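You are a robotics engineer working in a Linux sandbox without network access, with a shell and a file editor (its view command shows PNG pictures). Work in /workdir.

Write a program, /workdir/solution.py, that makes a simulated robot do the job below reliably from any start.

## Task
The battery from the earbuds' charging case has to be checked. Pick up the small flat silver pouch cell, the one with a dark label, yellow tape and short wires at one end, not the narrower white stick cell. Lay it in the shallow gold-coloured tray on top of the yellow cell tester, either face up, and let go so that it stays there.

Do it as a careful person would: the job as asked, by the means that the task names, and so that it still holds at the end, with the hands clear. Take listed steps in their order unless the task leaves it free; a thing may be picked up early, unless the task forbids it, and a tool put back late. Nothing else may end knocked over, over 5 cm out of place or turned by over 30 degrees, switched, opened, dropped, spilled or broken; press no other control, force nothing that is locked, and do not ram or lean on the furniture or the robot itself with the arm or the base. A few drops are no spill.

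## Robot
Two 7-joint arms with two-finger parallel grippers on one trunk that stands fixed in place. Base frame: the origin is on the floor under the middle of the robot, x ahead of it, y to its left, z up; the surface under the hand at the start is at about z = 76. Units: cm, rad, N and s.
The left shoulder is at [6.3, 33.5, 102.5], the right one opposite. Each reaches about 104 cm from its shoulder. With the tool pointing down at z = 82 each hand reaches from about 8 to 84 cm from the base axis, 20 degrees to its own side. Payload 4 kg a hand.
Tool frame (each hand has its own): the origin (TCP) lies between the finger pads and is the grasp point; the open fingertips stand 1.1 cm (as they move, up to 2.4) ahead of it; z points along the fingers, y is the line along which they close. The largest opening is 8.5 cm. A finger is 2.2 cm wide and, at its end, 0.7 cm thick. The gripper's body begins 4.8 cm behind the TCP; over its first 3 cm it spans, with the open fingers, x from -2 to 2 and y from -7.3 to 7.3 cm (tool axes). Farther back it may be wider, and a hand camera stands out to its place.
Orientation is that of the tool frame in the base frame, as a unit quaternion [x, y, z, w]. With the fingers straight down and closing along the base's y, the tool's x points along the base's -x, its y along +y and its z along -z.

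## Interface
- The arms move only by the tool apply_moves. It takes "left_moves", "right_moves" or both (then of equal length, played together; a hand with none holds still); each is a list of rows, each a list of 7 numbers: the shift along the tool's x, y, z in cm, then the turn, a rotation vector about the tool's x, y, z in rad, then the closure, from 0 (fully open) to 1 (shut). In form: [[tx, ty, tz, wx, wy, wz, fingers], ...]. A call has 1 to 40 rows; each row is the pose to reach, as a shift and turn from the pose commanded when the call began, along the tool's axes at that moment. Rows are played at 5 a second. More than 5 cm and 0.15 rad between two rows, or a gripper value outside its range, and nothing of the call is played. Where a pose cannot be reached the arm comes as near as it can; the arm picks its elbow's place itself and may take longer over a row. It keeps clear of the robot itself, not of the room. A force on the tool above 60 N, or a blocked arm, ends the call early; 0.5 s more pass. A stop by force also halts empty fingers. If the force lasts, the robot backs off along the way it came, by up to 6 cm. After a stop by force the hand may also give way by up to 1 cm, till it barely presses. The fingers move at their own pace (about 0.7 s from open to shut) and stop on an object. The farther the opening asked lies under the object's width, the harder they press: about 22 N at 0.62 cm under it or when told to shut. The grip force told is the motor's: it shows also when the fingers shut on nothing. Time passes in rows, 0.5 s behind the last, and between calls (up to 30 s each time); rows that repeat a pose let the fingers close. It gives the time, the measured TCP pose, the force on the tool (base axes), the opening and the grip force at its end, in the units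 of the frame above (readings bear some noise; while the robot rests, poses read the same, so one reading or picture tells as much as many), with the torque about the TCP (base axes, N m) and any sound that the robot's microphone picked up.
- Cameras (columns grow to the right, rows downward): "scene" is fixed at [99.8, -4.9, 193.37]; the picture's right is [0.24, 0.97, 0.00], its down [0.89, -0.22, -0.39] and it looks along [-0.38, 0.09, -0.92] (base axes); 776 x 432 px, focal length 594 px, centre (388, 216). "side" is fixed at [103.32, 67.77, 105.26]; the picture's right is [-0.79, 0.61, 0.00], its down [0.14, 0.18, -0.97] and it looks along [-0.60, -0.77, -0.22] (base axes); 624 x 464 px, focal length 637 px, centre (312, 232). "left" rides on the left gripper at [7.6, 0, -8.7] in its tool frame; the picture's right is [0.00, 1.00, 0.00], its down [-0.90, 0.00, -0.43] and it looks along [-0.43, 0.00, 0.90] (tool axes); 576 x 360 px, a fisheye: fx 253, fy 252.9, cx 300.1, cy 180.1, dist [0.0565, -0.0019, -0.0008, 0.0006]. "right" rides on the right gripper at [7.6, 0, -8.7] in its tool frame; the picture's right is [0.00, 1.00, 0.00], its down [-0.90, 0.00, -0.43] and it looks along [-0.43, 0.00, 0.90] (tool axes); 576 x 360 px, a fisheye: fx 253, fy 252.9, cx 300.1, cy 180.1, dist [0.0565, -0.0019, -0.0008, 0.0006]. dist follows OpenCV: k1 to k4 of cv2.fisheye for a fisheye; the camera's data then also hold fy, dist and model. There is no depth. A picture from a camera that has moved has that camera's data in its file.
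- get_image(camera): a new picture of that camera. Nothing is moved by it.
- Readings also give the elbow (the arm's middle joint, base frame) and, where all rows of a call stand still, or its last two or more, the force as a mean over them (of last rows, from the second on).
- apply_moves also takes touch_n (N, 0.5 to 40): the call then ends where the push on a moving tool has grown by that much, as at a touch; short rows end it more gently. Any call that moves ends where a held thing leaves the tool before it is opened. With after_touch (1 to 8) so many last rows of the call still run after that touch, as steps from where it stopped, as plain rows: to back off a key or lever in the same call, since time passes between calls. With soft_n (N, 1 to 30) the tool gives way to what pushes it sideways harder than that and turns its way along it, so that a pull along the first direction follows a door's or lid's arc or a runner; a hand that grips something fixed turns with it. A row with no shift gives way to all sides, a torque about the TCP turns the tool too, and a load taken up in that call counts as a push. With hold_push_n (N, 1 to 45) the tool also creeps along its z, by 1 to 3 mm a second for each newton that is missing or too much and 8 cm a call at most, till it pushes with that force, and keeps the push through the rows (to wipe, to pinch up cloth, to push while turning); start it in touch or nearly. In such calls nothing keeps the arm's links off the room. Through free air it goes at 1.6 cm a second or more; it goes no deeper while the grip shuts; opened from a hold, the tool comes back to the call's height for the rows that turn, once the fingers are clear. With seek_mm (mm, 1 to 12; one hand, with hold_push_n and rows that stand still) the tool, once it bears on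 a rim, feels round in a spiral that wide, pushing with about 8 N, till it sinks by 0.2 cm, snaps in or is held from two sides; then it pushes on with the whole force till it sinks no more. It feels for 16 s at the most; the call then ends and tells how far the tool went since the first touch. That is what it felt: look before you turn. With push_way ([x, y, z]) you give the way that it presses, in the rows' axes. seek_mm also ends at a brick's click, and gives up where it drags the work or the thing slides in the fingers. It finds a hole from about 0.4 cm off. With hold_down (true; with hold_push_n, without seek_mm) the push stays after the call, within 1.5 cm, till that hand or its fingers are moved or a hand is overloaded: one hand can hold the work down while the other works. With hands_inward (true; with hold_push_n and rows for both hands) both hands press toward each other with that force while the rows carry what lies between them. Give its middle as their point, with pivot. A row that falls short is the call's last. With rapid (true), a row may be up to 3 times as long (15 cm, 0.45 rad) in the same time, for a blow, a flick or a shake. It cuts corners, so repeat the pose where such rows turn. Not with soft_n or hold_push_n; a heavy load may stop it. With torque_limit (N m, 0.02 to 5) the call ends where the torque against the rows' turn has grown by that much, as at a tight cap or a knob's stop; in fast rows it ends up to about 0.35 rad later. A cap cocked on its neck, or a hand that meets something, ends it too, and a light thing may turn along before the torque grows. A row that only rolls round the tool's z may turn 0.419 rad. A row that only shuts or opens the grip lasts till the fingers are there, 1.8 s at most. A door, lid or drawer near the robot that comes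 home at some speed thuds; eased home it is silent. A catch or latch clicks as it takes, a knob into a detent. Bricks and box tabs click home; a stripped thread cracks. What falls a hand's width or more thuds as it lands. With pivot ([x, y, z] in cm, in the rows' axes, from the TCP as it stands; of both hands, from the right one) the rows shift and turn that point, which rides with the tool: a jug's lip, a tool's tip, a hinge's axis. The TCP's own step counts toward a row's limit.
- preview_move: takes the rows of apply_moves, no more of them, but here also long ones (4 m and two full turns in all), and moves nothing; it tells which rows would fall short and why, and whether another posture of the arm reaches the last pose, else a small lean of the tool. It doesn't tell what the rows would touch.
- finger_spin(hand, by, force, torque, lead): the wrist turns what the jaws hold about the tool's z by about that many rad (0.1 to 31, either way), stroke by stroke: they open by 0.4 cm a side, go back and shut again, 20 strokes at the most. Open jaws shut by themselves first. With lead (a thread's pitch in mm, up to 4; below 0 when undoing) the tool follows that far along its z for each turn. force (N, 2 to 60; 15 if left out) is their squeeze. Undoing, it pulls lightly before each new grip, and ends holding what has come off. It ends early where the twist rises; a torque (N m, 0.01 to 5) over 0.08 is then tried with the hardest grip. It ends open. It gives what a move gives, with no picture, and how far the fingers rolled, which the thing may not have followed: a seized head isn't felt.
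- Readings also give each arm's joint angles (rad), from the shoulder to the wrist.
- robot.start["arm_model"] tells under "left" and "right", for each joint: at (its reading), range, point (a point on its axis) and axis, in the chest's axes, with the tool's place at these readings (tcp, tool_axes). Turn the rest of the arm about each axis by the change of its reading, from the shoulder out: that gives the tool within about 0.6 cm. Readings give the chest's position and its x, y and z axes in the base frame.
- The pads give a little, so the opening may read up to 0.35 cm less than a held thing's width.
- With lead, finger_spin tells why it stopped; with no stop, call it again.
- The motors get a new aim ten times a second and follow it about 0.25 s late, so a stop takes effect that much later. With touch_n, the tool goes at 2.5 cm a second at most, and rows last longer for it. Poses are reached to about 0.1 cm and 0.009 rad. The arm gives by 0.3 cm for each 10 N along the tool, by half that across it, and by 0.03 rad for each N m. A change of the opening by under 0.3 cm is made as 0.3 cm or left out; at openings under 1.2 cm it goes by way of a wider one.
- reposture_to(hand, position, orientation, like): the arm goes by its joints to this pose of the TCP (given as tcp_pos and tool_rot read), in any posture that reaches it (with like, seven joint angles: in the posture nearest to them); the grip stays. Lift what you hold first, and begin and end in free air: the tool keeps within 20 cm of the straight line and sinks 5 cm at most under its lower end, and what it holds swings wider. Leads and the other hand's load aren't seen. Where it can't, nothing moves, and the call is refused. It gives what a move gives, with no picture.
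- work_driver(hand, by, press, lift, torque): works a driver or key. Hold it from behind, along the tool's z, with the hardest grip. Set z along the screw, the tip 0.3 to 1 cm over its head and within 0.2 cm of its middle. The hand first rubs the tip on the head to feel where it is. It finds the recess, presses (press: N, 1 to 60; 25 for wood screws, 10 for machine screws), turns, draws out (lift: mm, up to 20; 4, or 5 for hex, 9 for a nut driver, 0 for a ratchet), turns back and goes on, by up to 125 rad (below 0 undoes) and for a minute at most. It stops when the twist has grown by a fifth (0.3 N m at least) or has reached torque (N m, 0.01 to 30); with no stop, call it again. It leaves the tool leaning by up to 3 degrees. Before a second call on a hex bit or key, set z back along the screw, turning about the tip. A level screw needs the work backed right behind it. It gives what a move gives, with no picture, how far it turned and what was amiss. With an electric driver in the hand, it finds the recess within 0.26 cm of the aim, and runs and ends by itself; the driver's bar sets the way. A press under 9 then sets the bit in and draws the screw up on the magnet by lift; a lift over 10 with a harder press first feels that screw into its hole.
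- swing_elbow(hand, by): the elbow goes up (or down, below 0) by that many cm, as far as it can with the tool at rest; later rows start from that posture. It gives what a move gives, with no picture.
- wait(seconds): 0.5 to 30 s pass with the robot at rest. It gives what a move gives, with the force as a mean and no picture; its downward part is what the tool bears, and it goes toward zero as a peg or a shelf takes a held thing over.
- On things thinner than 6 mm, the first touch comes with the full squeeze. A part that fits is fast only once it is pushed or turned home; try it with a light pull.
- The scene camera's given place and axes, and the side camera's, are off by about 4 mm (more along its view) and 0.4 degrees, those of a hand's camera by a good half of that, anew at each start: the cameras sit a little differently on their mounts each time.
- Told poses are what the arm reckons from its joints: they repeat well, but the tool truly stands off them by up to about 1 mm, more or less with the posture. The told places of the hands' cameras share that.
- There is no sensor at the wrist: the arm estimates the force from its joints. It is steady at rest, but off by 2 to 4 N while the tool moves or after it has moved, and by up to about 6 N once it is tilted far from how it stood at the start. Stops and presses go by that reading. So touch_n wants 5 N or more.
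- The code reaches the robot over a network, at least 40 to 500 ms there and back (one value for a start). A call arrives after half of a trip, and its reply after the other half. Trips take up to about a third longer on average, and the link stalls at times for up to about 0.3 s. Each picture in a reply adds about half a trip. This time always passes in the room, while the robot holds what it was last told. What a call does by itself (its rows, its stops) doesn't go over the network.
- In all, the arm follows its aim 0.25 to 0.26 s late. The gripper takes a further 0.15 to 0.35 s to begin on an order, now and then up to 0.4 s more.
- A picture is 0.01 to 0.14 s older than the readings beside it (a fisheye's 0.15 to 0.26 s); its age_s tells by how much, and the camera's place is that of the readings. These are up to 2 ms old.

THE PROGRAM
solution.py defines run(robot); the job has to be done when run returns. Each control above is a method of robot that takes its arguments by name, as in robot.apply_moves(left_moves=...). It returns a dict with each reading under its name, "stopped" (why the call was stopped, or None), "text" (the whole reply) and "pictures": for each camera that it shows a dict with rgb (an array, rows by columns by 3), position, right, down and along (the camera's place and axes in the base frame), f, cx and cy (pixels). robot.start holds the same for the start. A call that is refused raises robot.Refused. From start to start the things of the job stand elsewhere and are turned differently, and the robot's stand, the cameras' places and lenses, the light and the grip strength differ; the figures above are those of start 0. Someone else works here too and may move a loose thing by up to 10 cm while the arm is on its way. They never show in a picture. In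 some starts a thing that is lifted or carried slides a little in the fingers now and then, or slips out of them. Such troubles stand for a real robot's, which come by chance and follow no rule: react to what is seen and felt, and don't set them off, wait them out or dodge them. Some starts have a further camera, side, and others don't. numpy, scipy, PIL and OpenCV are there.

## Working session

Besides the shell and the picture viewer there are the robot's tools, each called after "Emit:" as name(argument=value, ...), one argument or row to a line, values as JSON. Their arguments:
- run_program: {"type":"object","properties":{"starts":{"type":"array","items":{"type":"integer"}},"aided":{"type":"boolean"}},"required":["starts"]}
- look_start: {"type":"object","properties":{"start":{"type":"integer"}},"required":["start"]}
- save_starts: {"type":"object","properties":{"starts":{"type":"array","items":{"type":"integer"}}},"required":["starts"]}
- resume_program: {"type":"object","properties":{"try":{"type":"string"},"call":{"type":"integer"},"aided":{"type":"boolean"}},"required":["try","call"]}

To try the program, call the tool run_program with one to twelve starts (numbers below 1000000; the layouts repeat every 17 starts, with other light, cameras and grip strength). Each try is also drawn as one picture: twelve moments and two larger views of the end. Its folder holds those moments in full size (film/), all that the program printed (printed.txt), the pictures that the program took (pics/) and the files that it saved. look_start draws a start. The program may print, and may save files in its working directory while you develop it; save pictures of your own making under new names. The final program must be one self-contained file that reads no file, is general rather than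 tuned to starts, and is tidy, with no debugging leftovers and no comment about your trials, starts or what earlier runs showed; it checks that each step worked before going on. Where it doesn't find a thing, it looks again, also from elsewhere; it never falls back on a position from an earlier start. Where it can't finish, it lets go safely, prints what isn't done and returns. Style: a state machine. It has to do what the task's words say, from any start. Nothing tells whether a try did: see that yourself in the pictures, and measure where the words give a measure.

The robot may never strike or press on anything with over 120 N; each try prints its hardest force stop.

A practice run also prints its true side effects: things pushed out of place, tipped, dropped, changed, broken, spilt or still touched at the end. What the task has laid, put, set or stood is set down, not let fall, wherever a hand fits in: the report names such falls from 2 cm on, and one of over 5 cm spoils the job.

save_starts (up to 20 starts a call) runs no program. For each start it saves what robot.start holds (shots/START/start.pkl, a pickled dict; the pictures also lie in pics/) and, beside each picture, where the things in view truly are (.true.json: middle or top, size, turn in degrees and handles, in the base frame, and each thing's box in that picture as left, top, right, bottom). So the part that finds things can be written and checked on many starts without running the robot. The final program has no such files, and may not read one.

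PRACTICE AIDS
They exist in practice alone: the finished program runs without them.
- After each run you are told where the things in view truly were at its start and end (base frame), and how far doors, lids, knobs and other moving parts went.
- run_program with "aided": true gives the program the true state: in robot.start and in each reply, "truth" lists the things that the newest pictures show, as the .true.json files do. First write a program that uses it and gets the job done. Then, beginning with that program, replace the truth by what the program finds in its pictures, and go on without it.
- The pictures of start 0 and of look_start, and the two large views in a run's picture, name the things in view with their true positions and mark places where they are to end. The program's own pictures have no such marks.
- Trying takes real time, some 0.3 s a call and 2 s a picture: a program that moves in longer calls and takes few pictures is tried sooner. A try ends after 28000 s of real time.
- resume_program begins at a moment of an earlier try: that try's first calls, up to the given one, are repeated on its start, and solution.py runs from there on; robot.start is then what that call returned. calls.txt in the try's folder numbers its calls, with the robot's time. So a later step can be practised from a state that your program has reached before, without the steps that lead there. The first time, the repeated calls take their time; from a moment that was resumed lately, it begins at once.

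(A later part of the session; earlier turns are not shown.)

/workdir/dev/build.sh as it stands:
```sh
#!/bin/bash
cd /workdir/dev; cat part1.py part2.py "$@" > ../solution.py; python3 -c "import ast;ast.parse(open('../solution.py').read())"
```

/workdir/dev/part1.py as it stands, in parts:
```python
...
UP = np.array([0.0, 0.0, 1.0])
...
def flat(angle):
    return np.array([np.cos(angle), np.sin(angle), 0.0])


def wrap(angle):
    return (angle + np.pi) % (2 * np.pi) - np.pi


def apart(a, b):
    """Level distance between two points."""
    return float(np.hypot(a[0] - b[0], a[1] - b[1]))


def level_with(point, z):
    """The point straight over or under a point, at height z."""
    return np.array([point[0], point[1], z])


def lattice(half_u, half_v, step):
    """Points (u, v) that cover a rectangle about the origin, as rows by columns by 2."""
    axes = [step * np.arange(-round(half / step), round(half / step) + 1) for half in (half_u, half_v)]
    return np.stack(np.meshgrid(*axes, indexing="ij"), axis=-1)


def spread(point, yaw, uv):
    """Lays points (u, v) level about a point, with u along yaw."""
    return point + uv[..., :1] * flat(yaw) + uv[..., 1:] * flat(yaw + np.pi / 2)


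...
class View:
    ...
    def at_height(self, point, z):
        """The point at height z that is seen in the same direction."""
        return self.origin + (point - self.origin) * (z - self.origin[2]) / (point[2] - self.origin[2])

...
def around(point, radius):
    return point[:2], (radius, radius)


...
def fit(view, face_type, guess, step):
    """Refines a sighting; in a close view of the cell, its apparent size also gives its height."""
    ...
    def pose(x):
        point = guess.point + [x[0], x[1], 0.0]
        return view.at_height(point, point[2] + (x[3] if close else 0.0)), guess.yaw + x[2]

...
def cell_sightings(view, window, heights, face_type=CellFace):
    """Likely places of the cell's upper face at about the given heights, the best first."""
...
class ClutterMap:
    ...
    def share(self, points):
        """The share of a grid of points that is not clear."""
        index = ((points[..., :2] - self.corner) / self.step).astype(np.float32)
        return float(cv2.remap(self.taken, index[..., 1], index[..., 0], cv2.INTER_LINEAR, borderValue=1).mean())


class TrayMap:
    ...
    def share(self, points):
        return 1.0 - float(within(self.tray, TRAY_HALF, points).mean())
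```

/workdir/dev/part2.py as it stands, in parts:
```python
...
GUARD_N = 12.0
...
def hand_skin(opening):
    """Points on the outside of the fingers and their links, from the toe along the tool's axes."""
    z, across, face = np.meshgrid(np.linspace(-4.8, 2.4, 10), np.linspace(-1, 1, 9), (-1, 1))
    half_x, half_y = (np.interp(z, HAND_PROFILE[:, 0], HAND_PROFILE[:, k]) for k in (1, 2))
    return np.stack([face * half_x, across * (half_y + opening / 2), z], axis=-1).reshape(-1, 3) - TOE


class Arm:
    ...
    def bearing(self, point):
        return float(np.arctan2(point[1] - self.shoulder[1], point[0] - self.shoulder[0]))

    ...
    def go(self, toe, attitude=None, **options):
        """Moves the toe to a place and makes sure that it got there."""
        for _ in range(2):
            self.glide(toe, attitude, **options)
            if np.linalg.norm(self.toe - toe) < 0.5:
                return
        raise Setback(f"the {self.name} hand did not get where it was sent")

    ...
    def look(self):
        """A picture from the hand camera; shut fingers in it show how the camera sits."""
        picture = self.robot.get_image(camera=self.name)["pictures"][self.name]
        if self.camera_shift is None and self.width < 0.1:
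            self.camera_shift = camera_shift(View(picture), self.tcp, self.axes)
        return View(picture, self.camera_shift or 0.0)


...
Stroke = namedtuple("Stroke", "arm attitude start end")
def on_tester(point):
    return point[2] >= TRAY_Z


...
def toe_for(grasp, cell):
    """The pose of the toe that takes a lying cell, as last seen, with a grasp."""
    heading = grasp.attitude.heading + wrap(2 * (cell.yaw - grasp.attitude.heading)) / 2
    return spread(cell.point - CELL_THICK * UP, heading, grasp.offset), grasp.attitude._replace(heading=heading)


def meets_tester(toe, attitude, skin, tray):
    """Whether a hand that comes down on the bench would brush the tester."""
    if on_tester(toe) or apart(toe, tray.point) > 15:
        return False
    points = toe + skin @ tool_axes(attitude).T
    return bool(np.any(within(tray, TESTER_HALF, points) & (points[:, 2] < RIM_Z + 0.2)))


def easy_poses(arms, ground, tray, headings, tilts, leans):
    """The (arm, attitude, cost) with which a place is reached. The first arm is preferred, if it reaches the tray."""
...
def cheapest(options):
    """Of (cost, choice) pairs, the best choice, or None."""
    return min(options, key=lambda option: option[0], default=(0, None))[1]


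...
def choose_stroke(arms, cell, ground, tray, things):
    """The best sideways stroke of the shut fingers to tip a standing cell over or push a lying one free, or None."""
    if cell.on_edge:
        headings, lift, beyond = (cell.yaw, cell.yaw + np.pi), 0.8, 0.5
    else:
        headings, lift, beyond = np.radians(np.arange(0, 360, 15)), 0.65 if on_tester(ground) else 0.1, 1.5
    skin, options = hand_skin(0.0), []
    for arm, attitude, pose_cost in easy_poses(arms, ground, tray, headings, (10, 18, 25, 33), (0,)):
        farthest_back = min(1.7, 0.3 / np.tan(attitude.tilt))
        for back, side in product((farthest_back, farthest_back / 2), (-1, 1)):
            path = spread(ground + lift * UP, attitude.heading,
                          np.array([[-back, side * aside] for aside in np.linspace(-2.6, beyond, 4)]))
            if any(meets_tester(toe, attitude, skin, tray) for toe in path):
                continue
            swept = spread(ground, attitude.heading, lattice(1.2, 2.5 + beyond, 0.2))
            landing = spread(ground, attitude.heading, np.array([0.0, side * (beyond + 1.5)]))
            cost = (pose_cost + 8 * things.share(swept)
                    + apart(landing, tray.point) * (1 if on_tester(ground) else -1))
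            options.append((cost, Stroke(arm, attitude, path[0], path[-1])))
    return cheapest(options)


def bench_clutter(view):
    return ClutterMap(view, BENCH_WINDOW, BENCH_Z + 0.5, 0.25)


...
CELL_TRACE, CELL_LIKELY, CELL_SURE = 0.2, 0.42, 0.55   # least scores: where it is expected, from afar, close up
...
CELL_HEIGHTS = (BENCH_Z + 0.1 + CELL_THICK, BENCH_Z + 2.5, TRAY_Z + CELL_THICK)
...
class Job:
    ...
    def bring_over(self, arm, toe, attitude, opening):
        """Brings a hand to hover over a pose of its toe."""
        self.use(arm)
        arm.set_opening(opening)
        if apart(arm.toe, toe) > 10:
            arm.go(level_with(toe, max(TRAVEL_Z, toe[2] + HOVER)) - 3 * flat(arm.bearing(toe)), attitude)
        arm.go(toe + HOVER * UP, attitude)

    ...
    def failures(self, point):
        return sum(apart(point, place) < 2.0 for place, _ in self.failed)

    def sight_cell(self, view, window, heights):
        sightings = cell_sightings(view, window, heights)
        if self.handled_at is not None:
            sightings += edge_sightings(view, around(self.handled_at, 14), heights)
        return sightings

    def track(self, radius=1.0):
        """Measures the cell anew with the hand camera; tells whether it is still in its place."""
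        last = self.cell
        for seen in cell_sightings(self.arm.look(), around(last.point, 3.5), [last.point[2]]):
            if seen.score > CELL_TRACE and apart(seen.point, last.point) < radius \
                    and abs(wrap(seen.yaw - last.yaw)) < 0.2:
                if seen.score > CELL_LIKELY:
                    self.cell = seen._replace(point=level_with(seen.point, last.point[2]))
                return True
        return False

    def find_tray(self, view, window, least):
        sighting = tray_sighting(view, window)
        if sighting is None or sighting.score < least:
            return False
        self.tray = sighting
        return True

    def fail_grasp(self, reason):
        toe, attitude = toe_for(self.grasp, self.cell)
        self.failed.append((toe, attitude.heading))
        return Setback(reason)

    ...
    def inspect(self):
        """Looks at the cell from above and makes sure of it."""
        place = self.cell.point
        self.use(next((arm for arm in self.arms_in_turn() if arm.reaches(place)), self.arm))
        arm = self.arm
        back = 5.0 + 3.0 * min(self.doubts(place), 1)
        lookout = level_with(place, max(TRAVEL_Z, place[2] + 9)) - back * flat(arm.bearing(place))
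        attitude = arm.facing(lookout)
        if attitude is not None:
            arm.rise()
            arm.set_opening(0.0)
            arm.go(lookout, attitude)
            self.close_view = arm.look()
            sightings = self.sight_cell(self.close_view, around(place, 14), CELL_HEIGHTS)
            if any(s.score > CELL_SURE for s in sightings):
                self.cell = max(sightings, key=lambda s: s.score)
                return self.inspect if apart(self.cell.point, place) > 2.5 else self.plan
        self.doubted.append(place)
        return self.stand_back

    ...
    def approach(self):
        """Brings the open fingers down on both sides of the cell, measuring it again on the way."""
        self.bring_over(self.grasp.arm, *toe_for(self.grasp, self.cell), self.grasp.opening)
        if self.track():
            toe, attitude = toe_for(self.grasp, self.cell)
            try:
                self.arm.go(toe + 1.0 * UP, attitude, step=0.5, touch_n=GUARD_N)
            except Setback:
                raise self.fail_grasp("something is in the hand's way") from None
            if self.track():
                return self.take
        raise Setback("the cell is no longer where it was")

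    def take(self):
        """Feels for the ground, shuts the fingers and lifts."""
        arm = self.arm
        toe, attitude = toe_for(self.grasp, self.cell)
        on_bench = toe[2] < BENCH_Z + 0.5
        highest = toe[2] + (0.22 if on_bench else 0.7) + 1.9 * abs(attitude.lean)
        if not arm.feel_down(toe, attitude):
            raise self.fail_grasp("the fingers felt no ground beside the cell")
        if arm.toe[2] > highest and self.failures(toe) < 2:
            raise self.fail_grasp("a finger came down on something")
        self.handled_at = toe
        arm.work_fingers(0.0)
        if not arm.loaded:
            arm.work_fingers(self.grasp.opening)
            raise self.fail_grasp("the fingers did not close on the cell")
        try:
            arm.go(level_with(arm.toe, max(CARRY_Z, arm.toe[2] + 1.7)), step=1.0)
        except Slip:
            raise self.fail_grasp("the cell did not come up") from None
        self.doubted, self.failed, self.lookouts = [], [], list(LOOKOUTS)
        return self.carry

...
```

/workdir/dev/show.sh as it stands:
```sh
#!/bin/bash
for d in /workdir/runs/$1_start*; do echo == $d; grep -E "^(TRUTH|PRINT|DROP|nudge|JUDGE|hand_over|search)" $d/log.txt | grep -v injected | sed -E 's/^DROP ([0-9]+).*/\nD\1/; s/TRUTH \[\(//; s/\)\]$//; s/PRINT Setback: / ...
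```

```bash
cd /workdir; grep -v "  mv" runs/012_start5/log.txt | awk '/DROP 5/,0' | cut -c1-200 | head -60
```

```text
DROP 5 [ 74.8 -13.7  80.7] [ 7. 26.  1.]
PRINT Setback: injected
find_dropped t 478.0 cell ([74.67, -13.6, 81.25], 112, 0.48) tray  
TRUTH [([73.6, -10.6, 76.3], 170.0, 180, [76.0, 76.5])]
     see [([74.56, -10.8, 76.57], 171, 0.98), ([74.56, -10.8, 76.62], 170, 0.98)]
     see [([74.08, -11.14, 82.06], 170, 0.85), ([74.1, -11.12, 81.84], 171, 0.84)]
inspect t 480.4 cell ([74.56, -10.8, 76.57], 171, 0.98) tray  
     see [([74.54, -10.79, 76.48], 170, 0.97), ([74.54, -10.79, 76.46], 170, 0.96)]
     see [([74.05, -10.57, 81.58], 170, 0.81), ([74.06, -10.57, 81.48], 170, 0.8)]
inspect t 483.6 cell ([74.54, -10.79, 76.48], 170, 0.97) tray  
plan t 483.6 cell ([74.53, -10.79, 76.65], 170, 0.97) tray  
nudge t 495.6 cell ([75.5, -9.48, 76.65], 170, 0.97) tray  
     see [([78.24, -10.36, 69.11], 166, 0.54), ([78.21, -10.35, 69.38], 166, 0.53)]
     see [([77.65, -10.26, 72.42], 167, 0.54), ([77.64, -10.25, 72.5], 167, 0.54)]
inspect t 499.3 cell ([75.5, -9.48, 76.65], 170, 0.97) tray  
stand_back t 503.6 cell ([75.5, -9.48, 76.65], 170, 0.97) tray  
     see [([80.65, -21.09, 76.65], 180, 0.29), ([78.11, -25.95, 76.65], 95, 0.27)]
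     see [([72.27, -14.85, 77.68], -5, 0.25), ([80.67, -18.79, 77.68], 179, 0.24)]
     see [([80.29, -18.95, 81.25], -180, 0.29), ([72.11, -20.18, 81.25], -10, 0.25)]
     see [([81.59, 5.96, 76.65], 113, 0.33), ([74.8, -12.92, 76.65], -70, 0.24)]
     see [([78.85, -12.71, 77.68], -91, 0.23), ([80.88, -13.09, 77.68], -108, 0.22)]
     see [([72.61, -22.25, 81.25], 55, 0.22), ([74.1, -22.38, 81.25], 86, 0.2)]
     see [([83.83, -28.22, 76.65], 87, 0.47), ([79.15, -14.77, 76.65], -61, 0.43)]
     see [([77.06, -12.03, 77.68], -48, 0.44), ([81.29, -14.13, 77.68], -145, 0.35)]
     see [([74.29, -14.74, 81.25], 87, 0.45), ([74.12, -16.88, 81.25], -178, 0.26)]
survey t 503.6 cell ([83.83, -28.22, 76.65], 87, 0.47) tray ([76.29, -18.75, 80.7], 88, 0.34) 
     see [([77.81, -20.78, 67.85], 90, 0.38), ([77.82, -20.78, 67.86], 90, 0.38)]
     see [([83.25, 4.12, 79.53], 10, 0.56), ([83.13, 0.06, 82.28], 9, 0.51)]
inspect t 523.8 cell ([83.83, -28.22, 76.65], 87, 0.47) tray  
stand_back t 527.7 cell ([83.83, -28.22, 76.65], 87, 0.47) tray  
     see [([78.17, -25.9, 76.65], 91, 0.32), ([80.82, -18.71, 76.65], 173, 0.3)]
     see [([72.07, -18.15, 77.68], -6, 0.28), ([72.15, -14.86, 77.68], -4, 0.25)]
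     see [([77.78, -23.55, 81.25], 91, 0.32), ([80.37, -19.03, 81.25], 177, 0.27)]
     see [([76.99, -9.65, 76.65], 164, 0.67), ([75.33, -12.11, 76.65], 179, 0.44)]
     see [([76.61, -10.51, 77.68], 170, 0.83), ([75.4, -8.74, 77.68], -38, 0.4)]
     see [([74.31, -14.72, 81.25], 179, 0.43), ([73.77, -18.16, 70.23], 5, 0.31)]
survey t 527.7 cell ([76.99, -9.65, 76.65], 164, 0.67) tray ([76.29, -18.78, 80.7], 88, 0.3) 
     see [([77.25, -9.58, 75.24], 166, 0.76), ([77.27, -9.57, 75.14], 167, 0.76)]
     see [([76.9, -9.77, 76.73], 169, 0.72), ([76.9, -9.77, 76.75], 169, 0.72)]
inspect t 531.9 cell ([77.25, -9.58, 75.24], 166, 0.76) tray  
plan t 531.9 cell ([76.99, -9.66, 76.65], 166, 0.76) tray  ('right', array([-14.,  25.,   0.]), array([-0.7, -0.1]), 2.15, np.float64(-0.2))
     see [([76.43, -9.77, 72.92], 165, 0.56), ([74.28, -8.87, 70.53], -24, 0.33)]
     see [([76.61, -9.91, 73.34], 161, 0.38), ([75.65, -8.8, 77.3], -26, 0.19)]
approach t 539.2 cell ([76.43, -9.77, 76.65], 165, 0.56) tray  
   EXC Setback('a finger came down on something')
take t 544.0 cell ([76.43, -9.77, 76.65], 165, 0.56) tray  
PRINT Setback: a finger came down on something
recover t 544.9 cell ([76.43, -9.77, 76.65], 165, 0.56) tray  
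     see [([78.51, -9.8, 71.14], 168, 0.67), ([78.55, -9.8, 70.94], 168, 0.67)]
     see [([77.91, -9.97, 73.31], 169, 0.73), ([77.89, -9.97, 73.38], 169, 0.73)]
inspect t 548.8 cell ([78.51, -9.8, 71.14], 168, 0.67) tray  
plan t 548.8 cell ([77.3, -10.05, 76.65], 168, 0.67) tray  ('right', array([-12.,  33.,  -2.]), array([-0.3, -0.1]), 2.15, np.float64(-0.2))
     see [([77.08, -9.79, 76.44], -163, 0.29), ([75.45, -9.68, 76.97], -9, 0.24)]
   EXC Setback('the cell is no longer where it was')
approach t 553.0 cell ([77.3, -10.05, 76.65], 168, 0.67) tray  
PRINT Setback: the cell is no longer where it was
recover t 554.9 cell ([77.3, -10.05, 76.65], 168, 0.67) tray  
     see [([78.37, -9.71, 70.97], 169, 0.65), ([78.36, -9.7, 71.03], 168, 0.65)]
     see [([77.66, -9.94, 74.05], 169, 0.73), ([77.66, -9.93, 74.05], 169, 0.73)]
inspect t 558.1 cell ([78.37, -9.71, 70.97], 169, 0.65) tray  
```

```bash
cd /workdir/dev; cp part2.py part2_v2.py; cp part1.py part1_v2.py; python3 - <<'E'
p=open('part1.py').read()
p=p.replace("return view.at_height(point, point[2] + (x[3] if close else 0.0)), guess.yaw + x[2]",
"return view.at_height(point, point[2] + (np.clip(x[3], -1.5, 1.5) if close else 0.0)), guess.yaw + x[2]")
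open('part1.py','w').write(p)
p=open('part2.py').read()
old=p[p.index("    def track(self"):p.index("    def find_tray(")]
new='''    def track(self, radius=1.0):
        """Measures the cell anew with the hand camera; tells whether it is still in its place."""
        last, view = self.cell, self.arm.look()
        for seen in cell_sightings(view, around(last.point, 3.5), [last.point[2]]) + [fit(view, CellFace, last, 0.07)]:
            if seen.score > CELL_TRACE and apart(seen.point, last.point) < radius \\
                    and abs(wrap(seen.yaw - last.yaw)) < 0.2:
                if seen.score > CELL_LIKELY:
                    self.cell = seen._replace(point=level_with(seen.point, last.point[2]))
                return True
        return False

'''
p=p.replace(old,new)
old=p[p.index("        self.bring_over(self.grasp.arm, *toe_for"):p.index("    def take(self)")]
new='''        self.bring_over(self.grasp.arm, *toe_for(self.grasp, self.cell), self.grasp.opening)
        if not self.track():
            raise self.fail_grasp("the cell is no longer where it was")
        toe, attitude = toe_for(self.grasp, self.cell)
        try:
            self.arm.go(toe + 1.0 * UP, attitude, step=0.5, touch_n=GUARD_N)
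        except Setback:
            raise self.fail_grasp("something is in the hand's way") from None
        if not self.track() and not self.failures(toe):
            raise self.fail_grasp("the cell is not seen between the fingers")
        return self.take

'''
p=p.replace(old,new)
p=p.replace('''            sightings = self.sight_cell(self.close_view, around(place, 14), CELL_HEIGHTS)
            if any(s.score > CELL_SURE for s in sightings):
''','''            sightings = [s for s in self.sight_cell(self.close_view, around(place, 14), CELL_HEIGHTS)
                         if s.score > (CELL_LIKELY if self.near_handled(s.point) else CELL_SURE)]
            if sightings:
''')
p=p.replace('''    def sight_cell(self''','''    def near_handled(self, point):
        return self.handled_at is not None and apart(point, self.handled_at) < 5.0

    def sight_cell(self''')
old=p[p.index("    skin, options = hand_skin(0.0), []"):p.index("def bench_clutter")]
new='''    goal = tray.point if on_tester(ground) else tray.point - 20 * flat(arms[0].bearing(tray.point))
    skin, options = hand_skin(0.0), []
    for arm, attitude, pose_cost in easy_poses(arms, ground, tray, headings, (10, 18, 25, 33), (0,)):
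        farthest_back = min(1.7, 0.3 / np.tan(attitude.tilt))
        for back, side in product((farthest_back, farthest_back / 2), (-1, 1)):
            path = spread(ground + lift * UP, attitude.heading,
                          np.array([[-back, side * aside] for aside in np.linspace(-2.6, beyond, 4)]))
            if any(meets_tester(toe, attitude, skin, tray) for toe in path):
                continue
            landing = spread(ground, attitude.heading, np.array([0.0, side * (beyond + 1.5)]))
            cost = (pose_cost + apart(landing, goal)
                    + 3 * things.share(spread(path[0], attitude.heading, lattice(1.2, 0.8, 0.2)))
                    + 8 * things.share(spread(landing, attitude.heading, lattice(1.4, 1.6, 0.2))))
            options.append((cost, Stroke(arm, attitude, path[0], path[-1])))
    return cheapest(options)


'''
p=p.replace(old,new)
open('part2.py','w').write(p)
E
./build.sh hooks.py inject_drop.py cfg.py; cat cfg.py
```

```text
_SEED=1; _DX=(-5.5,-2); _DY=(-3,6); _LEAN=(0.0,0.2); _DROPS=7; MAX_NUDGES=30
```

Emit:
run_program(
  starts=[5,7,8],
  aided=true,
)

```text
start 5: the program ran to its end; ended at 337 s after 189 calls; force stops 0; side effects: none; picture: runs/013_start5/film.png
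truly, at the start (base frame, cm): pouch cell middle [70.7, 15.5, 76.4], turned 39.0 degrees; cell tester tray top [76.5, -18.0, 80.7], turned -90.0 degrees; silicone ear tip middle [68.0, -26.0, 76.3], turned -98.0 degrees; cell test button middle [73.0, -20.9, 78.4], slid to -0.0 (shut 0.0, open 0.2); charging circuit board middle [69.5, -35.5, 76.2], turned -104.0 degrees; cell tester middle [76.5, -18.0, 78.6], turned -90.0 degrees; cleaning brush middle [66.0, -1.9, 76.7], turned -88.0 degrees; precision screwdriver middle [69.6, -3.1, 76.4], turned 76.0 degrees; charging circuit board middle [76.0, -36.5, 76.2], turned -82.0 degrees; metal spudger middle [72.2, -3.5, 76.2], turned -102.0 degrees; alcohol dispenser middle [84.5, -30.0, 79.9], turned -90.0 degrees; braided usb plug middle [67.1, 53.3, 76.3], turned -6.0 degrees; rubber band middle [69.7, 52.3, 76.1]; braided usb cable middle [69.2, 53.5, 74.0]; rubber band middle [71.3, 53.1, 76.1]; cleaning cloth middle [81.9, -4.6, 77.2], its own corners [[78.3, 2.0, 76.3], [77.8, 1.4, 76.9], [76.1, 0.9, 77.2], [78.3, 2.0, 78.0]], 28% lying open
truly, at the end (base frame, cm): pouch cell middle [76.3, -18.0, 81.0], turned -168.0 degrees; cell tester tray top [76.5, -18.0, 80.7], turned -90.0 degrees; silicone ear tip middle [68.0, -26.0, 76.3], turned -98.0 degrees; cell test button middle [73.0, -20.9, 78.4], slid to -0.0 (shut 0.0, open 0.2); cell tester middle [76.5, -18.0, 78.6], turned -90.0 degrees; charging circuit board middle [69.5, -35.5, 76.2], turned -104.0 degrees; cleaning brush middle [66.0, -1.9, 76.7], turned -88.0 degrees; precision screwdriver middle [69.6, -3.1, 76.4], turned 76.0 degrees; charging circuit board middle [76.0, -36.5, 76.2], turned -82.0 degrees; metal spudger middle [72.2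, -3.5, 76.2], turned -102.0 degrees; alcohol dispenser middle [84.5, -30.0, 79.9], turned -90.0 degrees; rubber band middle [68.2, 43.6, 76.3]; rubber band middle [68.9, 42.1, 76.4]; blue charging case lid middle [66.4, 24.3, 77.4], turned to -0.0 degrees (shut 0.0, open 105.0); braided usb plug middle [67.1, 53.3, 76.3], turned -6.0 degrees; cleaning cloth middle [81.9, -4.7, 77.2], its own corners [[78.3, 2.0, 76.3], [77.8, 1.4, 76.9], [76.1, 0.9, 77.2], [77.7, 1.3, 78.0]], 29% lying open
truly, parts that move: cell test button slides from 0 (shut) to 2 (open) mm: -0 at the start, -0 to -0 on the way, -0 at the end; blue charging case lid turns from 0 (shut) to 105 (open) degrees: -0 at the start, -0 to -0 on the way, -0 at the end; tweezer leaf turns from 0 (shut) to 3 (open) degrees: 3 at the start, 3 to 3 on the way, 3 at the end; pliers handle turns from 0 (shut) to 25 (open) degrees: -0 at the start, -0 to -0 on the way, -0 at the end; white charging case lid turns from 0 (shut) to 105 (open) degrees: -0 at the start, -0 to -0 on the way, -0 at the end; soldering heat dial turns from 0 (shut) to 270 (open) degrees: 0 at the start, 0 to 0 on the way, 0 at the end
Done: the pouch cell lies in the tester's tray.

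start 7: the program ran to its end; ended at 237 s after 151 calls; force stops 0; side effects: none; picture: runs/013_start7/film.png
truly, at the start (base frame, cm): pouch cell middle [68.3, 17.5, 76.4], turned -19.0 degrees; cell tester tray top [71.5, -13.0, 80.7], turned -90.0 degrees; blue charging case lid middle [61.4, 29.3, 77.4], turned to -0.0 degrees (shut 0.0, open 105.0); silicone ear tip middle [63.0, -21.0, 76.3], turned -98.0 degrees; earbud charging case middle [63.8, 29.4, 77.4], turned 93.0 degrees; cell test button middle [68.0, -15.9, 78.4], slid to -0.0 (shut 0.0, open 0.2); tweezer leaf middle [67.8, 27.7, 76.5], turned to 3.0 degrees (shut 0.0, open 3.0); tweezers middle [67.0, 27.5, 76.2], turned -152.0 degrees; cell tester middle [71.5, -13.0, 78.6], turned -90.0 degrees; charging circuit board middle [64.5, -30.5, 76.2], turned -104.0 degrees; steel prying pick middle [69.5, 23.2, 76.3], turned 1.0 degrees; torn rubber mat middle [69.8, 24.7, 76.1], turned -90.0 degrees; cleaning brush middle [61.0, 3.1, 76.7], turned -88.0 degrees; precision screwdriver middle [64.6, 1.9, 76.4], turned 76.0 degrees; rubber band middle [63.9, 47.0, 76.4]; earbud circuit board middle [74.1, 29.6, 77.3], turned 75.0 degrees
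truly, at the end (base frame, cm): pouch cell middle [71.8, -13.3, 81.0], turned -35.0 degrees; cell tester tray top [71.5, -13.0, 80.7], turned -90.0 degrees; cleaning brush middle [61.0, 3.1, 76.7], turned -88.0 degrees; precision screwdriver middle [64.6, 1.9, 76.4], turned 76.0 degrees; metal spudger middle [67.2, 1.4, 76.2], turned -102.0 degrees; cell tester middle [71.5, -13.0, 78.6], turned -90.0 degrees; white earbud middle [73.2, 8.6, 76.7], turned 162.0 degrees; silicone ear tip middle [72.6, 10.1, 76.5], turned 162.0 degrees; cleaning cloth middle [76.9, 0.4, 77.2], its own corners [[73.3, 6.9, 76.3], [72.8, 6.4, 76.9], [71.1, 5.9, 77.2], [73.3, 7.0, 78.0]], 28% lying open; silicone ear tip middle [63.0, -21.0, 76.3], turned -98.0 degrees; pliers handle middle [71.5, 15.6, 76.5], turned to -0.0 degrees (shut 0.0, open 25.0); nipper pliers middle [75.7, 15.8, 76.8], turned -101.0 degrees; precision screwdriver middle [75.7, 12.5, 76.4], turned -171.0 degrees; charging circuit board middle [64.5, -30.5, 76.2], turned -104.0 degrees; white charging case lid middle [87.4, -8.4, 86.3], turned to -0.0 degrees (shut 0.0, open 105.0); steel prying pick middle [69.5, 23.2, 76.3], turned 1.0 degrees
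truly, parts that move: blue charging case lid turns from 0 (shut) to 105 (open) degrees: -0 at the start, -0 to -0 on the way, -0 at the end; cell test button slides from 0 (shut) to 2 (open) mm: -0 at the start, -0 to -0 on the way, -0 at the end; tweezer leaf turns from 0 (shut) to 3 (open) degrees: 3 at the start, 3 to 3 on the way, 3 at the end; pliers handle turns from 0 (shut) to 25 (open) degrees: -0 at the start, -0 to -0 on the way, -0 at the end; white charging case lid turns from 0 (shut) to 105 (open) degrees: -0 at the start, -0 to -0 on the way, -0 at the end
Done: the pouch cell lies in the tester's tray.

start 8: the program ran to its end; ended at 347 s after 198 calls; force stops 0; side effects: none; picture: runs/013_start8/film.png
truly, at the start (base frame, cm): pouch cell middle [77.4, 18.3, 76.4], turned -97.0 degrees; cell tester tray top [81.5, -13.0, 80.7], turned -90.0 degrees; blue charging case lid middle [71.4, 29.3, 77.4], turned to -0.0 degrees (shut 0.0, open 105.0); silicone ear tip middle [73.0, -21.0, 76.3], turned -98.0 degrees; earbud charging case middle [73.8, 29.4, 77.4], turned 93.0 degrees; charging circuit board middle [74.5, -30.5, 76.2], turned -104.0 degrees; tweezer leaf middle [77.8, 27.7, 76.5], turned to 3.0 degrees (shut 0.0, open 3.0); tweezers middle [77.0, 27.5, 76.2], turned -152.0 degrees; steel prying pick middle [79.5, 23.2, 76.3], turned 1.0 degrees; cell tester middle [81.5, -13.0, 78.6], turned -90.0 degrees; cleaning brush middle [71.0, 3.1, 76.7], turned -88.0 degrees; torn rubber mat middle [79.8, 24.7, 76.1], turned -90.0 degrees; charging circuit board middle [81.0, -31.5, 76.2], turned -82.0 degrees; precision screwdriver middle [74.6, 1.9, 76.4], turned 76.0 degrees; pliers handle middle [81.5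, 15.6, 76.5], turned to -0.0 degrees (shut 0.0, open 25.0); rubber band middle [73.9, 47.1, 76.4]
truly, at the end (base frame, cm): pouch cell middle [81.8, -12.9, 81.0], turned 15.0 degrees; cell tester tray top [81.5, -13.0, 80.7], turned -90.0 degrees; silicone ear tip middle [73.0, -21.0, 76.3], turned -98.0 degrees; cell test button middle [78.1, -15.9, 78.4], slid to -0.0 (shut 0.0, open 0.2); charging circuit board middle [74.5, -30.5, 76.2], turned -104.0 degrees; cell tester middle [81.5, -13.0, 78.6], turned -90.0 degrees; cleaning brush middle [71.0, 3.1, 76.7], turned -88.0 degrees; precision screwdriver middle [74.6, 1.9, 76.4], turned 76.0 degrees; charging circuit board middle [81.0, -31.5, 76.2], turned -82.0 degrees; metal spudger middle [77.2, 1.5, 76.2], turned -102.0 degrees; alcohol dispenser middle [89.5, -25.0, 79.9], turned -90.0 degrees; length of solder wire middle [87.1, -35.1, 76.0], turned -80.0 degrees; blue charging case lid middle [71.4, 29.3, 77.4], turned to -0.0 degrees (shut 0.0, open 105.0); cleaning cloth middle [86.9, 0.4, 77.2], its own corners [[83.3, 7.0, 76.3], [82.8, 6.4, 76.9], [81.1, 5.9, 77.2], [83.3, 7.0, 78.0]], 28% lying open; white charging case lid middle [97.4, -8.4, 86.3], turned to -0.0 degrees (shut 0.0, open 105.0); rubber band middle [73.2, 48.6, 76.3]
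truly, parts that move: blue charging case lid turns from 0 (shut) to 105 (open) degrees: -0 at the start, -0 to -0 on the way, -0 at the end; tweezer leaf turns from 0 (shut) to 3 (open) degrees: 3 at the start, 3 to 3 on the way, 3 at the end; pliers handle turns from 0 (shut) to 25 (open) degrees: -0 at the start, -0 to -0 on the way, -0 at the end; white charging case lid turns from 0 (shut) to 105 (open) degrees: -0 at the start, -0 to -0 on the way, -0 at the end; soldering heat dial turns from 0 (shut) to 270 (open) degrees: 0 at the start, 0 to 0 on the way, 0 at the end; cell test button slides from 0 (shut) to 2 (open) mm: -0 at the start, -0 to -0 on the way, -0 at the end; soldering station switch turns from -24 (shut) to 24 (open) degrees: -24 at the start, -24 to -24 on the way, -24 at the end
Done: the pouch cell lies in the tester's tray.
```

```bash
cd /workdir; dev/show.sh 013; for s in 5 7 8; do tail -22 runs/013_start$s/log.txt | grep -v " mv" | cut -c1-160; done
```

```text
== /workdir/runs/013_start5
search
D1|[67.6, -17.1, 76.8], 158.0, 90, [76.0, 77.6]|NUDGE
D2|[70.8, -19.5, 76.3], 164.0, 0, [76.0, 76.5]|NUDGE
D3|[71.0, -12.9, 76.3], -166.0, 0, [76.0, 76.5]|NUDGE
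D4|[73.9, -15.6, 81.0], -178.0, 0, [80.7, 81.2]|JUDGE False [2.51 1.9 ] 92
D5|[72.5, -10.4, 76.3], 161.0, 180, [76.0, 76.5]
D6|[73.7, -16.4, 81.4], 175.0, 167, [80.7, 82.1]|JUDGE False [1.66 2.1 ] 85
D7|[73.1, -12.3, 76.3], -161.0, 180, [76.0, 76.5]|NUDGE|NUDGE|JUDGE True [ 0.18 -0.46] 103|PRINT Done: the pouch cell lies in the tester's tray.|

== /workdir/runs/013_start7
search
D1|[68.9, -12.2, 81.5], 8.0, 0, [81.2, 81.7]|JUDGE False [0.72 3.21] -82
D2|[67.2, -7.3, 76.3], -16.0, 0, [76.0, 76.5]
D3|[69.9, -9.4, 81.5], -11.0, 0, [81.2, 81.7]|JUDGE False [3.73 2.11] -101
D4|[67.1, -8.4, 76.3], -49.0, 0, [76.0, 76.5]
D5|[70.5, -13.7, 81.0], -25.0, 0, [80.7, 81.2]|JUDGE False [-0.41  1.65] -114
D6|[63.0, -11.8, 76.3], -155.0, 180, [76.0, 76.5]
D7|[62.9, -14.3, 76.3], 38.0, 0, [76.0, 76.5]|JUDGE True [0.09 0.29] -125|PRINT Done: the pouch cell lies in the tester's tray.|

== /workdir/runs/013_start8
search
D1|[79.6, -14.9, 81.2], -23.0, 11, [80.6, 81.9]|JUDGE False [-1.64  2.48] -113
D2|[72.0, -14.8, 76.3], 177.0, 180, [76.0, 76.5]
D3|[75.2, -9.0, 76.8], 21.0, 90, [76.0, 77.6]|NUDGE
D4|[75.3, -8.6, 76.3], 168.0, 0, [76.0, 76.5]
D5|[78.9, -10.3, 81.3], 132.0, 12, [80.7, 82.0]|JUDGE False [2.18 2.07] 41
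D6|[78.9, -9.8, 81.4], 148.0, 12, [80.7, 82.1]|JUDGE False [2.86 1.91] 59
D7|[76.2, -14.8, 76.3], 95.0, 180, [76.0, 76.5]|NUDGE|NUDGE|NUDGE|NUDGE|JUDGE True [0.01 0.41] -76|PRINT Done: the pouch cell lies in the tester's tray.|

take t 316.9 cell ([70.88, -16.13, 76.65], -158, 0.9) tray  
carry t 316.9 cell ([70.88, -16.13, 76.65], -158, 0.9) tray ([76.66, -18.05, 80.7], 90, 0.44) 
aim t 320.1 cell ([70.88, -16.13, 76.65], -158, 0.9) tray ([76.73, -17.94, 80.7], 90, 0.46) 
lay t 329.3 cell ([76.45, -18.0, 81.3], -158, 0.9) tray  
     see [([77.23, -17.7, 80.0], -167, 0.95), ([77.21, -17.7, 80.21], -167, 0.95)]
     see [([76.69, -17.78, 83.78], -168, 0.76), ([77.69, -17.53, 81.03], 12, 0.71)]
inspect t 332.3 cell ([77.23, -17.7, 80.0], -167, 0.95) tray  
JUDGE True [ 0.18 -0.46] 103
plan t 332.3 cell ([77.09, -17.72, 81.25], -167, 0.95) tray  ('right', array([22., 25.,  0.]), array([-0.7,  0. ]), 2.4, np.float64(-0.18))
     see [([77.6, -17.65, 79.8], -167, 0.93)]
PRINT Done: the pouch cell lies in the tester's tray.
withdraw t 337.4 cell ([77.6, -17.65, 81.25], -167, 0.93) tray  
carry t 217.7 cell ([62.29, -14.87, 76.65], 38, 0.87) tray ([72.0, -13.07, 80.7], 90, 0.61) 
aim t 219.7 cell ([62.29, -14.87, 76.65], 38, 0.87) tray ([71.56, -13.34, 80.7], 89, 0.62) 
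lay t 229.4 cell ([70.97, -12.96, 81.55], 38, 0.87) tray  
     see [([71.35, -13.09, 80.87], -35, 0.81), ([70.89, -12.76, 80.0], 144, 0.63)]
     see [([67.63, -8.21, 80.35], -43, 0.44), ([67.52, -8.01, 78.83], -43, 0.43)]
inspect t 232.0 cell ([71.35, -13.09, 80.87], -35, 0.81) tray  
JUDGE True [0.09 0.29] -125
plan t 232.0 cell ([71.32, -13.07, 81.25], -35, 0.81) tray  ('left', array([39., 25., -5.]), array([-0.3,  0. ]), 2.4, np.float64(0.02))
     see [([71.2, -13.0, 81.43], -35, 0.9)]
PRINT Done: the pouch cell lies in the tester's tray.
withdraw t 236.8 cell ([71.2, -13.0, 81.25], -35, 0.9) tray  
aim t 328.2 cell ([74.79, -17.71, 76.65], 63, 0.89) tray ([81.63, -13.09, 80.7], 90, 0.42) 
lay t 338.7 cell ([80.97, -13.21, 81.74], 63, 0.89) tray  
     see [([81.22, -13.1, 81.66], 15, 0.94), ([81.34, -13.06, 80.0], 15, 0.91)]
     see [([80.5, -13.3, 83.78], -165, 0.76), ([80.64, -13.21, 81.03], -165, 0.68)]
inspect t 341.6 cell ([81.22, -13.1, 81.66], 15, 0.94) tray  
JUDGE True [0.01 0.41] -76
plan t 341.6 cell ([81.25, -13.09, 81.25], 15, 0.94) tray  ('right', array([63., 25.,  0.]), array([-0.3,  0. ]), 2.4, np.float64(0.08))
     see [([81.28, -13.07, 81.7], 14, 0.89), ([84.42, -9.46, 79.92], -18, 0.02)]
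PRINT Done: the pouch cell lies in the tester's tray.
withdraw t 347.2 cell ([81.28, -13.07, 81.25], 14, 0.89) tray  
```

```bash
cd /workdir/dev; echo '
_SEED=3; _DX=(-9,1); _DY=(12,38); _LEAN=(0.0,0.2); _DROPS=6; MAX_NUDGES=30' > cfg.py; ./build.sh hooks.py inject_drop.py cfg.py
```

```text
(no output)
```

Emit:
run_program(
  starts=[2,11,13],
  aided=true,
)

```text
start 2: the program ran to its end; ended at 223 s after 145 calls; force stops 0; side effects: none; picture: runs/014_start2/film.png
truly, at the start (base frame, cm): pouch cell middle [68.8, 20.8, 76.4], turned 153.0 degrees; cell tester tray top [76.5, -13.0, 80.7], turned -90.0 degrees; blue charging case lid middle [66.4, 29.3, 77.4], turned to -0.0 degrees (shut 0.0, open 105.0); earbud charging case middle [68.8, 29.4, 77.4], turned 93.0 degrees; silicone ear tip middle [68.0, -21.0, 76.3], turned -98.0 degrees; charging circuit board middle [69.5, -30.5, 76.2], turned -104.0 degrees; tweezer leaf middle [72.8, 27.7, 76.5], turned to 3.0 degrees (shut 0.0, open 3.0); cell test button middle [73.0, -15.9, 78.4], slid to -0.0 (shut 0.0, open 0.2); tweezers middle [72.0, 27.5, 76.2], turned -152.0 degrees; rubber band middle [68.9, 47.0, 76.4]; steel prying pick middle [74.5, 23.2, 76.3], turned 1.0 degrees; torn rubber mat middle [74.8, 24.7, 76.1], turned -90.0 degrees; rubber band middle [68.2, 48.5, 76.3]; charging circuit board middle [76.0, -31.5, 76.2], turned -82.0 degrees; cell tester middle [76.5, -13.0, 78.6], turned -90.0 degrees; earbud circuit board middle [79.1, 29.6, 77.3], turned 75.0 degrees
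truly, at the end (base frame, cm): pouch cell middle [76.4, -12.9, 81.0], turned 147.0 degrees; cell tester tray top [76.5, -13.0, 80.7], turned -90.0 degrees; cleaning brush middle [66.0, 3.1, 76.7], turned -88.0 degrees; precision screwdriver middle [69.6, 1.9, 76.4], turned 76.0 degrees; metal spudger middle [72.2, 1.4, 76.2], turned -102.0 degrees; cell test button middle [73.0, -15.9, 78.4], slid to -0.0 (shut 0.0, open 0.2); cell tester middle [76.5, -13.0, 78.6], turned -90.0 degrees; white earbud middle [78.2, 8.6, 76.7], turned 162.0 degrees; earbud stem cover middle [78.0, 7.5, 76.3], turned 162.0 degrees; silicone ear tip middle [68.0, -21.0, 76.3], turned -98.0 degrees; silicone ear tip middle [77.6, 10.1, 76.5], turned 162.0 degrees; cleaning cloth middle [81.9, 0.4, 77.2], its own corners [[78.3, 6.9, 76.3], [77.8, 6.4, 76.9], [76.1, 5.9, 77.2], [78.3, 7.0, 78.0]], 28% lying open; pliers handle middle [76.5, 15.6, 76.5], turned to -0.0 degrees (shut 0.0, open 25.0); nipper pliers middle [80.7, 15.8, 76.8], turned -100.0 degrees; precision screwdriver middle [80.7, 12.5, 76.4], turned -171.0 degrees; white charging case lid middle [92.4, -8.4, 86.3], turned to -0.0 degrees (shut 0.0, open 105.0)
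truly, parts that move: blue charging case lid turns from 0 (shut) to 105 (open) degrees: -0 at the start, -0 to -0 on the way, -0 at the end; tweezer leaf turns from 0 (shut) to 3 (open) degrees: 3 at the start, 3 to 3 on the way, 3 at the end; cell test button slides from 0 (shut) to 2 (open) mm: -0 at the start, -0 to -0 on the way, -0 at the end; pliers handle turns from 0 (shut) to 25 (open) degrees: -0 at the start, -0 to -0 on the way, -0 at the end; white charging case lid turns from 0 (shut) to 105 (open) degrees: -0 at the start, -0 to -0 on the way, -0 at the end
Done: the pouch cell lies in the tester's tray.

start 11: the program ran to its end; ended at 236 s after 148 calls; force stops 0; side effects: none; picture: runs/014_start11/film.png
truly, at the start (base frame, cm): pouch cell middle [67.5, 23.8, 76.4], turned -95.0 degrees; cell tester tray top [76.5, -8.0, 80.7], turned -90.0 degrees; blue charging case lid middle [66.4, 34.3, 77.4], turned to -0.0 degrees (shut 0.0, open 105.0); earbud charging case middle [68.8, 34.4, 77.4], turned 93.0 degrees; tweezer leaf middle [72.8, 32.7, 76.5], turned to 3.0 degrees (shut 0.0, open 3.0); tweezers middle [72.0, 32.5, 76.2], turned -152.0 degrees; steel prying pick middle [74.5, 28.2, 76.3], turned 1.0 degrees; torn rubber mat middle [74.8, 29.7, 76.1], turned -90.0 degrees; silicone ear tip middle [68.0, -16.0, 76.3], turned -98.0 degrees; pliers handle middle [76.5, 20.6, 76.5], turned to -0.0 degrees (shut 0.0, open 25.0); cleaning brush middle [66.0, 8.1, 76.7], turned -88.0 degrees; cell test button middle [73.0, -10.9, 78.4], slid to -0.0 (shut 0.0, open 0.2); earbud circuit board middle [79.0, 34.6, 77.3], turned 75.0 degrees; opened earbud middle [78.6, 35.2, 76.7], turned 75.0 degrees; white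 earbud middle [78.2, 13.6, 76.7], turned 162.0 degrees; cell tester middle [76.5, -8.0, 78.6], turned -90.0 degrees
truly, at the end (base frame, cm): pouch cell middle [68.1, 6.0, 77.9], turned -50.0 degrees; cell tester tray top [76.5, -8.0, 80.7], turned -90.0 degrees; cleaning brush middle [66.0, 8.1, 76.7], turned -88.0 degrees; silicone ear tip middle [68.0, -16.0, 76.3], turned -98.0 degrees; cell test button middle [73.0, -10.9, 78.4], slid to -0.0 (shut 0.0, open 0.2); precision screwdriver middle [69.5, 6.9, 76.4], turned 76.0 degrees; cell tester middle [76.5, -8.0, 78.6], turned -90.0 degrees; metal spudger middle [72.3, 6.4, 76.2], turned -100.0 degrees; blue charging case lid middle [66.4, 34.3, 77.4], turned to -0.0 degrees (shut 0.0, open 105.0); charging circuit board middle [69.5, -25.5, 76.2], turned -104.0 degrees; earbud charging case middle [68.8, 34.4, 77.4], turned 93.0 degrees; rubber band middle [68.9, 52.1, 76.4]; rubber band middle [68.2, 53.6, 76.3]; charging circuit board middle [76.0, -26.5, 76.2], turned -82.0 degrees; tweezer leaf middle [72.8, 32.7, 76.5], turned to 3.0 degrees (shut 0.0, open 3.0); white earbud middle [78.2, 13.6, 76.7], turned 162.0 degrees
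truly, parts that move: blue charging case lid turns from 0 (shut) to 105 (open) degrees: -0 at the start, -0 to -0 on the way, -0 at the end; tweezer leaf turns from 0 (shut) to 3 (open) degrees: 3 at the start, 3 to 3 on the way, 3 at the end; pliers handle turns from 0 (shut) to 25 (open) degrees: -0 at the start, -0 to -0 on the way, -0 at the end; cell test button slides from 0 (shut) to 2 (open) mm: -0 at the start, -0 to -0 on the way, -0 at the end; white charging case lid turns from 0 (shut) to 105 (open) degrees: -0 at the start, -0 to -0 on the way, -0 at the end; soldering station switch turns from -24 (shut) to 24 (open) degrees: -24 at the start, -24 to -24 on the way, -24 at the end; soldering heat dial turns from 0 (shut) to 270 (open) degrees: 0 at the start, 0 to 0 on the way, 0 at the end
Not done: the pouch cell was not seen lying in the tray, because the cell was not found within reach.

start 13: the program ran to its end; ended at 132 s after 78 calls; force stops 0; side effects: none; picture: runs/014_start13/film.png
truly, at the start (base frame, cm): pouch cell middle [63.1, 24.6, 76.4], turned -9.0 degrees; cell tester tray top [71.5, -8.0, 80.7], turned -90.0 degrees; silicone ear tip middle [63.0, -16.0, 76.3], turned -98.0 degrees; cell tester middle [71.5, -8.0, 78.6], turned -90.0 degrees; blue charging case lid middle [61.4, 34.3, 77.4], turned to -0.0 degrees (shut 0.0, open 105.0); charging circuit board middle [64.5, -25.5, 76.2], turned -104.0 degrees; earbud charging case middle [63.8, 34.4, 77.4], turned 93.0 degrees; cleaning brush middle [61.0, 8.1, 76.7], turned -88.0 degrees; precision screwdriver middle [64.6, 6.9, 76.4], turned 76.0 degrees; tweezer leaf middle [67.8, 32.7, 76.5], turned to 3.0 degrees (shut 0.0, open 3.0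); charging circuit board middle [71.0, -26.5, 76.2], turned -82.0 degrees; tweezers middle [67.0, 32.5, 76.2], turned -152.0 degrees; steel prying pick middle [69.5, 28.2, 76.3], turned 1.0 degrees; torn rubber mat middle [69.8, 29.7, 76.1], turned -90.0 degrees; alcohol dispenser middle [79.5, -20.0, 79.9], turned -90.0 degrees; pliers handle middle [71.5, 20.6, 76.5], turned to -0.0 degrees (shut 0.0, open 25.0)
truly, at the end (base frame, cm): pouch cell middle [72.3, 15.8, 76.8], turned 16.0 degrees; cell tester tray top [71.5, -8.0, 80.7], turned -90.0 degrees; silicone ear tip middle [63.0, -16.0, 76.3], turned -98.0 degrees; cell test button middle [68.0, -10.9, 78.4], slid to -0.0 (shut 0.0, open 0.2); charging circuit board middle [64.5, -25.5, 76.2], turned -104.0 degrees; cell tester middle [71.5, -8.0, 78.6], turned -90.0 degrees; charging circuit board middle [71.0, -26.5, 76.2], turned -82.0 degrees; alcohol dispenser middle [79.5, -20.0, 79.9], turned -90.0 degrees; blue charging case lid middle [61.4, 34.3, 77.4], turned to -0.0 degrees (shut 0.0, open 105.0); precision screwdriver middle [64.6, 6.9, 76.4], turned 76.0 degrees; length of solder wire middle [77.1, -30.2, 76.0], turned -80.0 degrees; cleaning brush middle [61.0, 8.1, 76.7], turned -88.0 degrees; earbud charging case middle [63.8, 34.4, 77.4], turned 93.0 degrees; metal spudger middle [67.2, 6.4, 76.2], turned -102.0 degrees; rubber band middle [63.9, 52.0, 76.4]; soldering iron middle [73.4, -40.0, 79.4], turned 180.0 degrees
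truly, parts that move: blue charging case lid turns from 0 (shut) to 105 (open) degrees: -0 at the start, -0 to -0 on the way, -0 at the end; tweezer leaf turns from 0 (shut) to 3 (open) degrees: 3 at the start, 3 to 3 on the way, 3 at the end; pliers handle turns from 0 (shut) to 25 (open) degrees: -0 at the start, -0 to -0 on the way, -0 at the end; cell test button slides from 0 (shut) to 2 (open) mm: -0 at the start, -0 to -0 on the way, -0 at the end; white charging case lid turns from 0 (shut) to 105 (open) degrees: -0 at the start, -0 to -0 on the way, -0 at the end; soldering heat dial turns from 0 (shut) to 270 (open) degrees: 0 at the start, 0 to 0 on the way, 0 at the end
Not done: the pouch cell was not seen lying in the tray, because the cell was not found within reach.
```

```bash
cd /workdir; dev/show.sh 014
```

```text
== /workdir/runs/014_start11
search
D1|[71.1, 19.9, 76.4], -19.0, 0, [76.1, 76.7]
D2|[75.9, 11.9, 76.3], 8.0, 5, [76.0, 76.7]
D3|[67.7, 5.8, 77.9], -50.0, 90, [76.0, 79.8]|!ontop|search|search|search|search|search|search|search|PRINT Not done: the pouch cell was not seen lying in the tray, because the cell was not found within reach.|

== /workdir/runs/014_start13
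search
D1|[72.3, 15.8, 76.8], 16.0, 123, [76.0, 77.7]|search|search|search|search|search|search|search|PRINT Not done: the pouch cell was not seen lying in the tray, because the cell was not found within reach.|

== /workdir/runs/014_start2
search
D1|[68.0, 16.7, 76.4], -157.0, 0, [76.1, 76.7]
D2|[73.8, 20.3, 76.4], -177.0, 0, [76.1, 76.7]
D3|[69.6, 23.0, 76.6], 159.0, 18, [76.1, 77.1]
D4|[77.6, 13.4, 76.7], 71.0, 19, [75.9, 77.4]
D5|[71.9, 17.3, 76.4], 95.0, 0, [76.1, 76.7]
D6|[67.4, 23.8, 76.4], 158.0, 0, [76.1, 76.7]|JUDGE True [-0.29 -0.45] 57|PRINT Done: the pouch cell lies in the tester's tray.|
```

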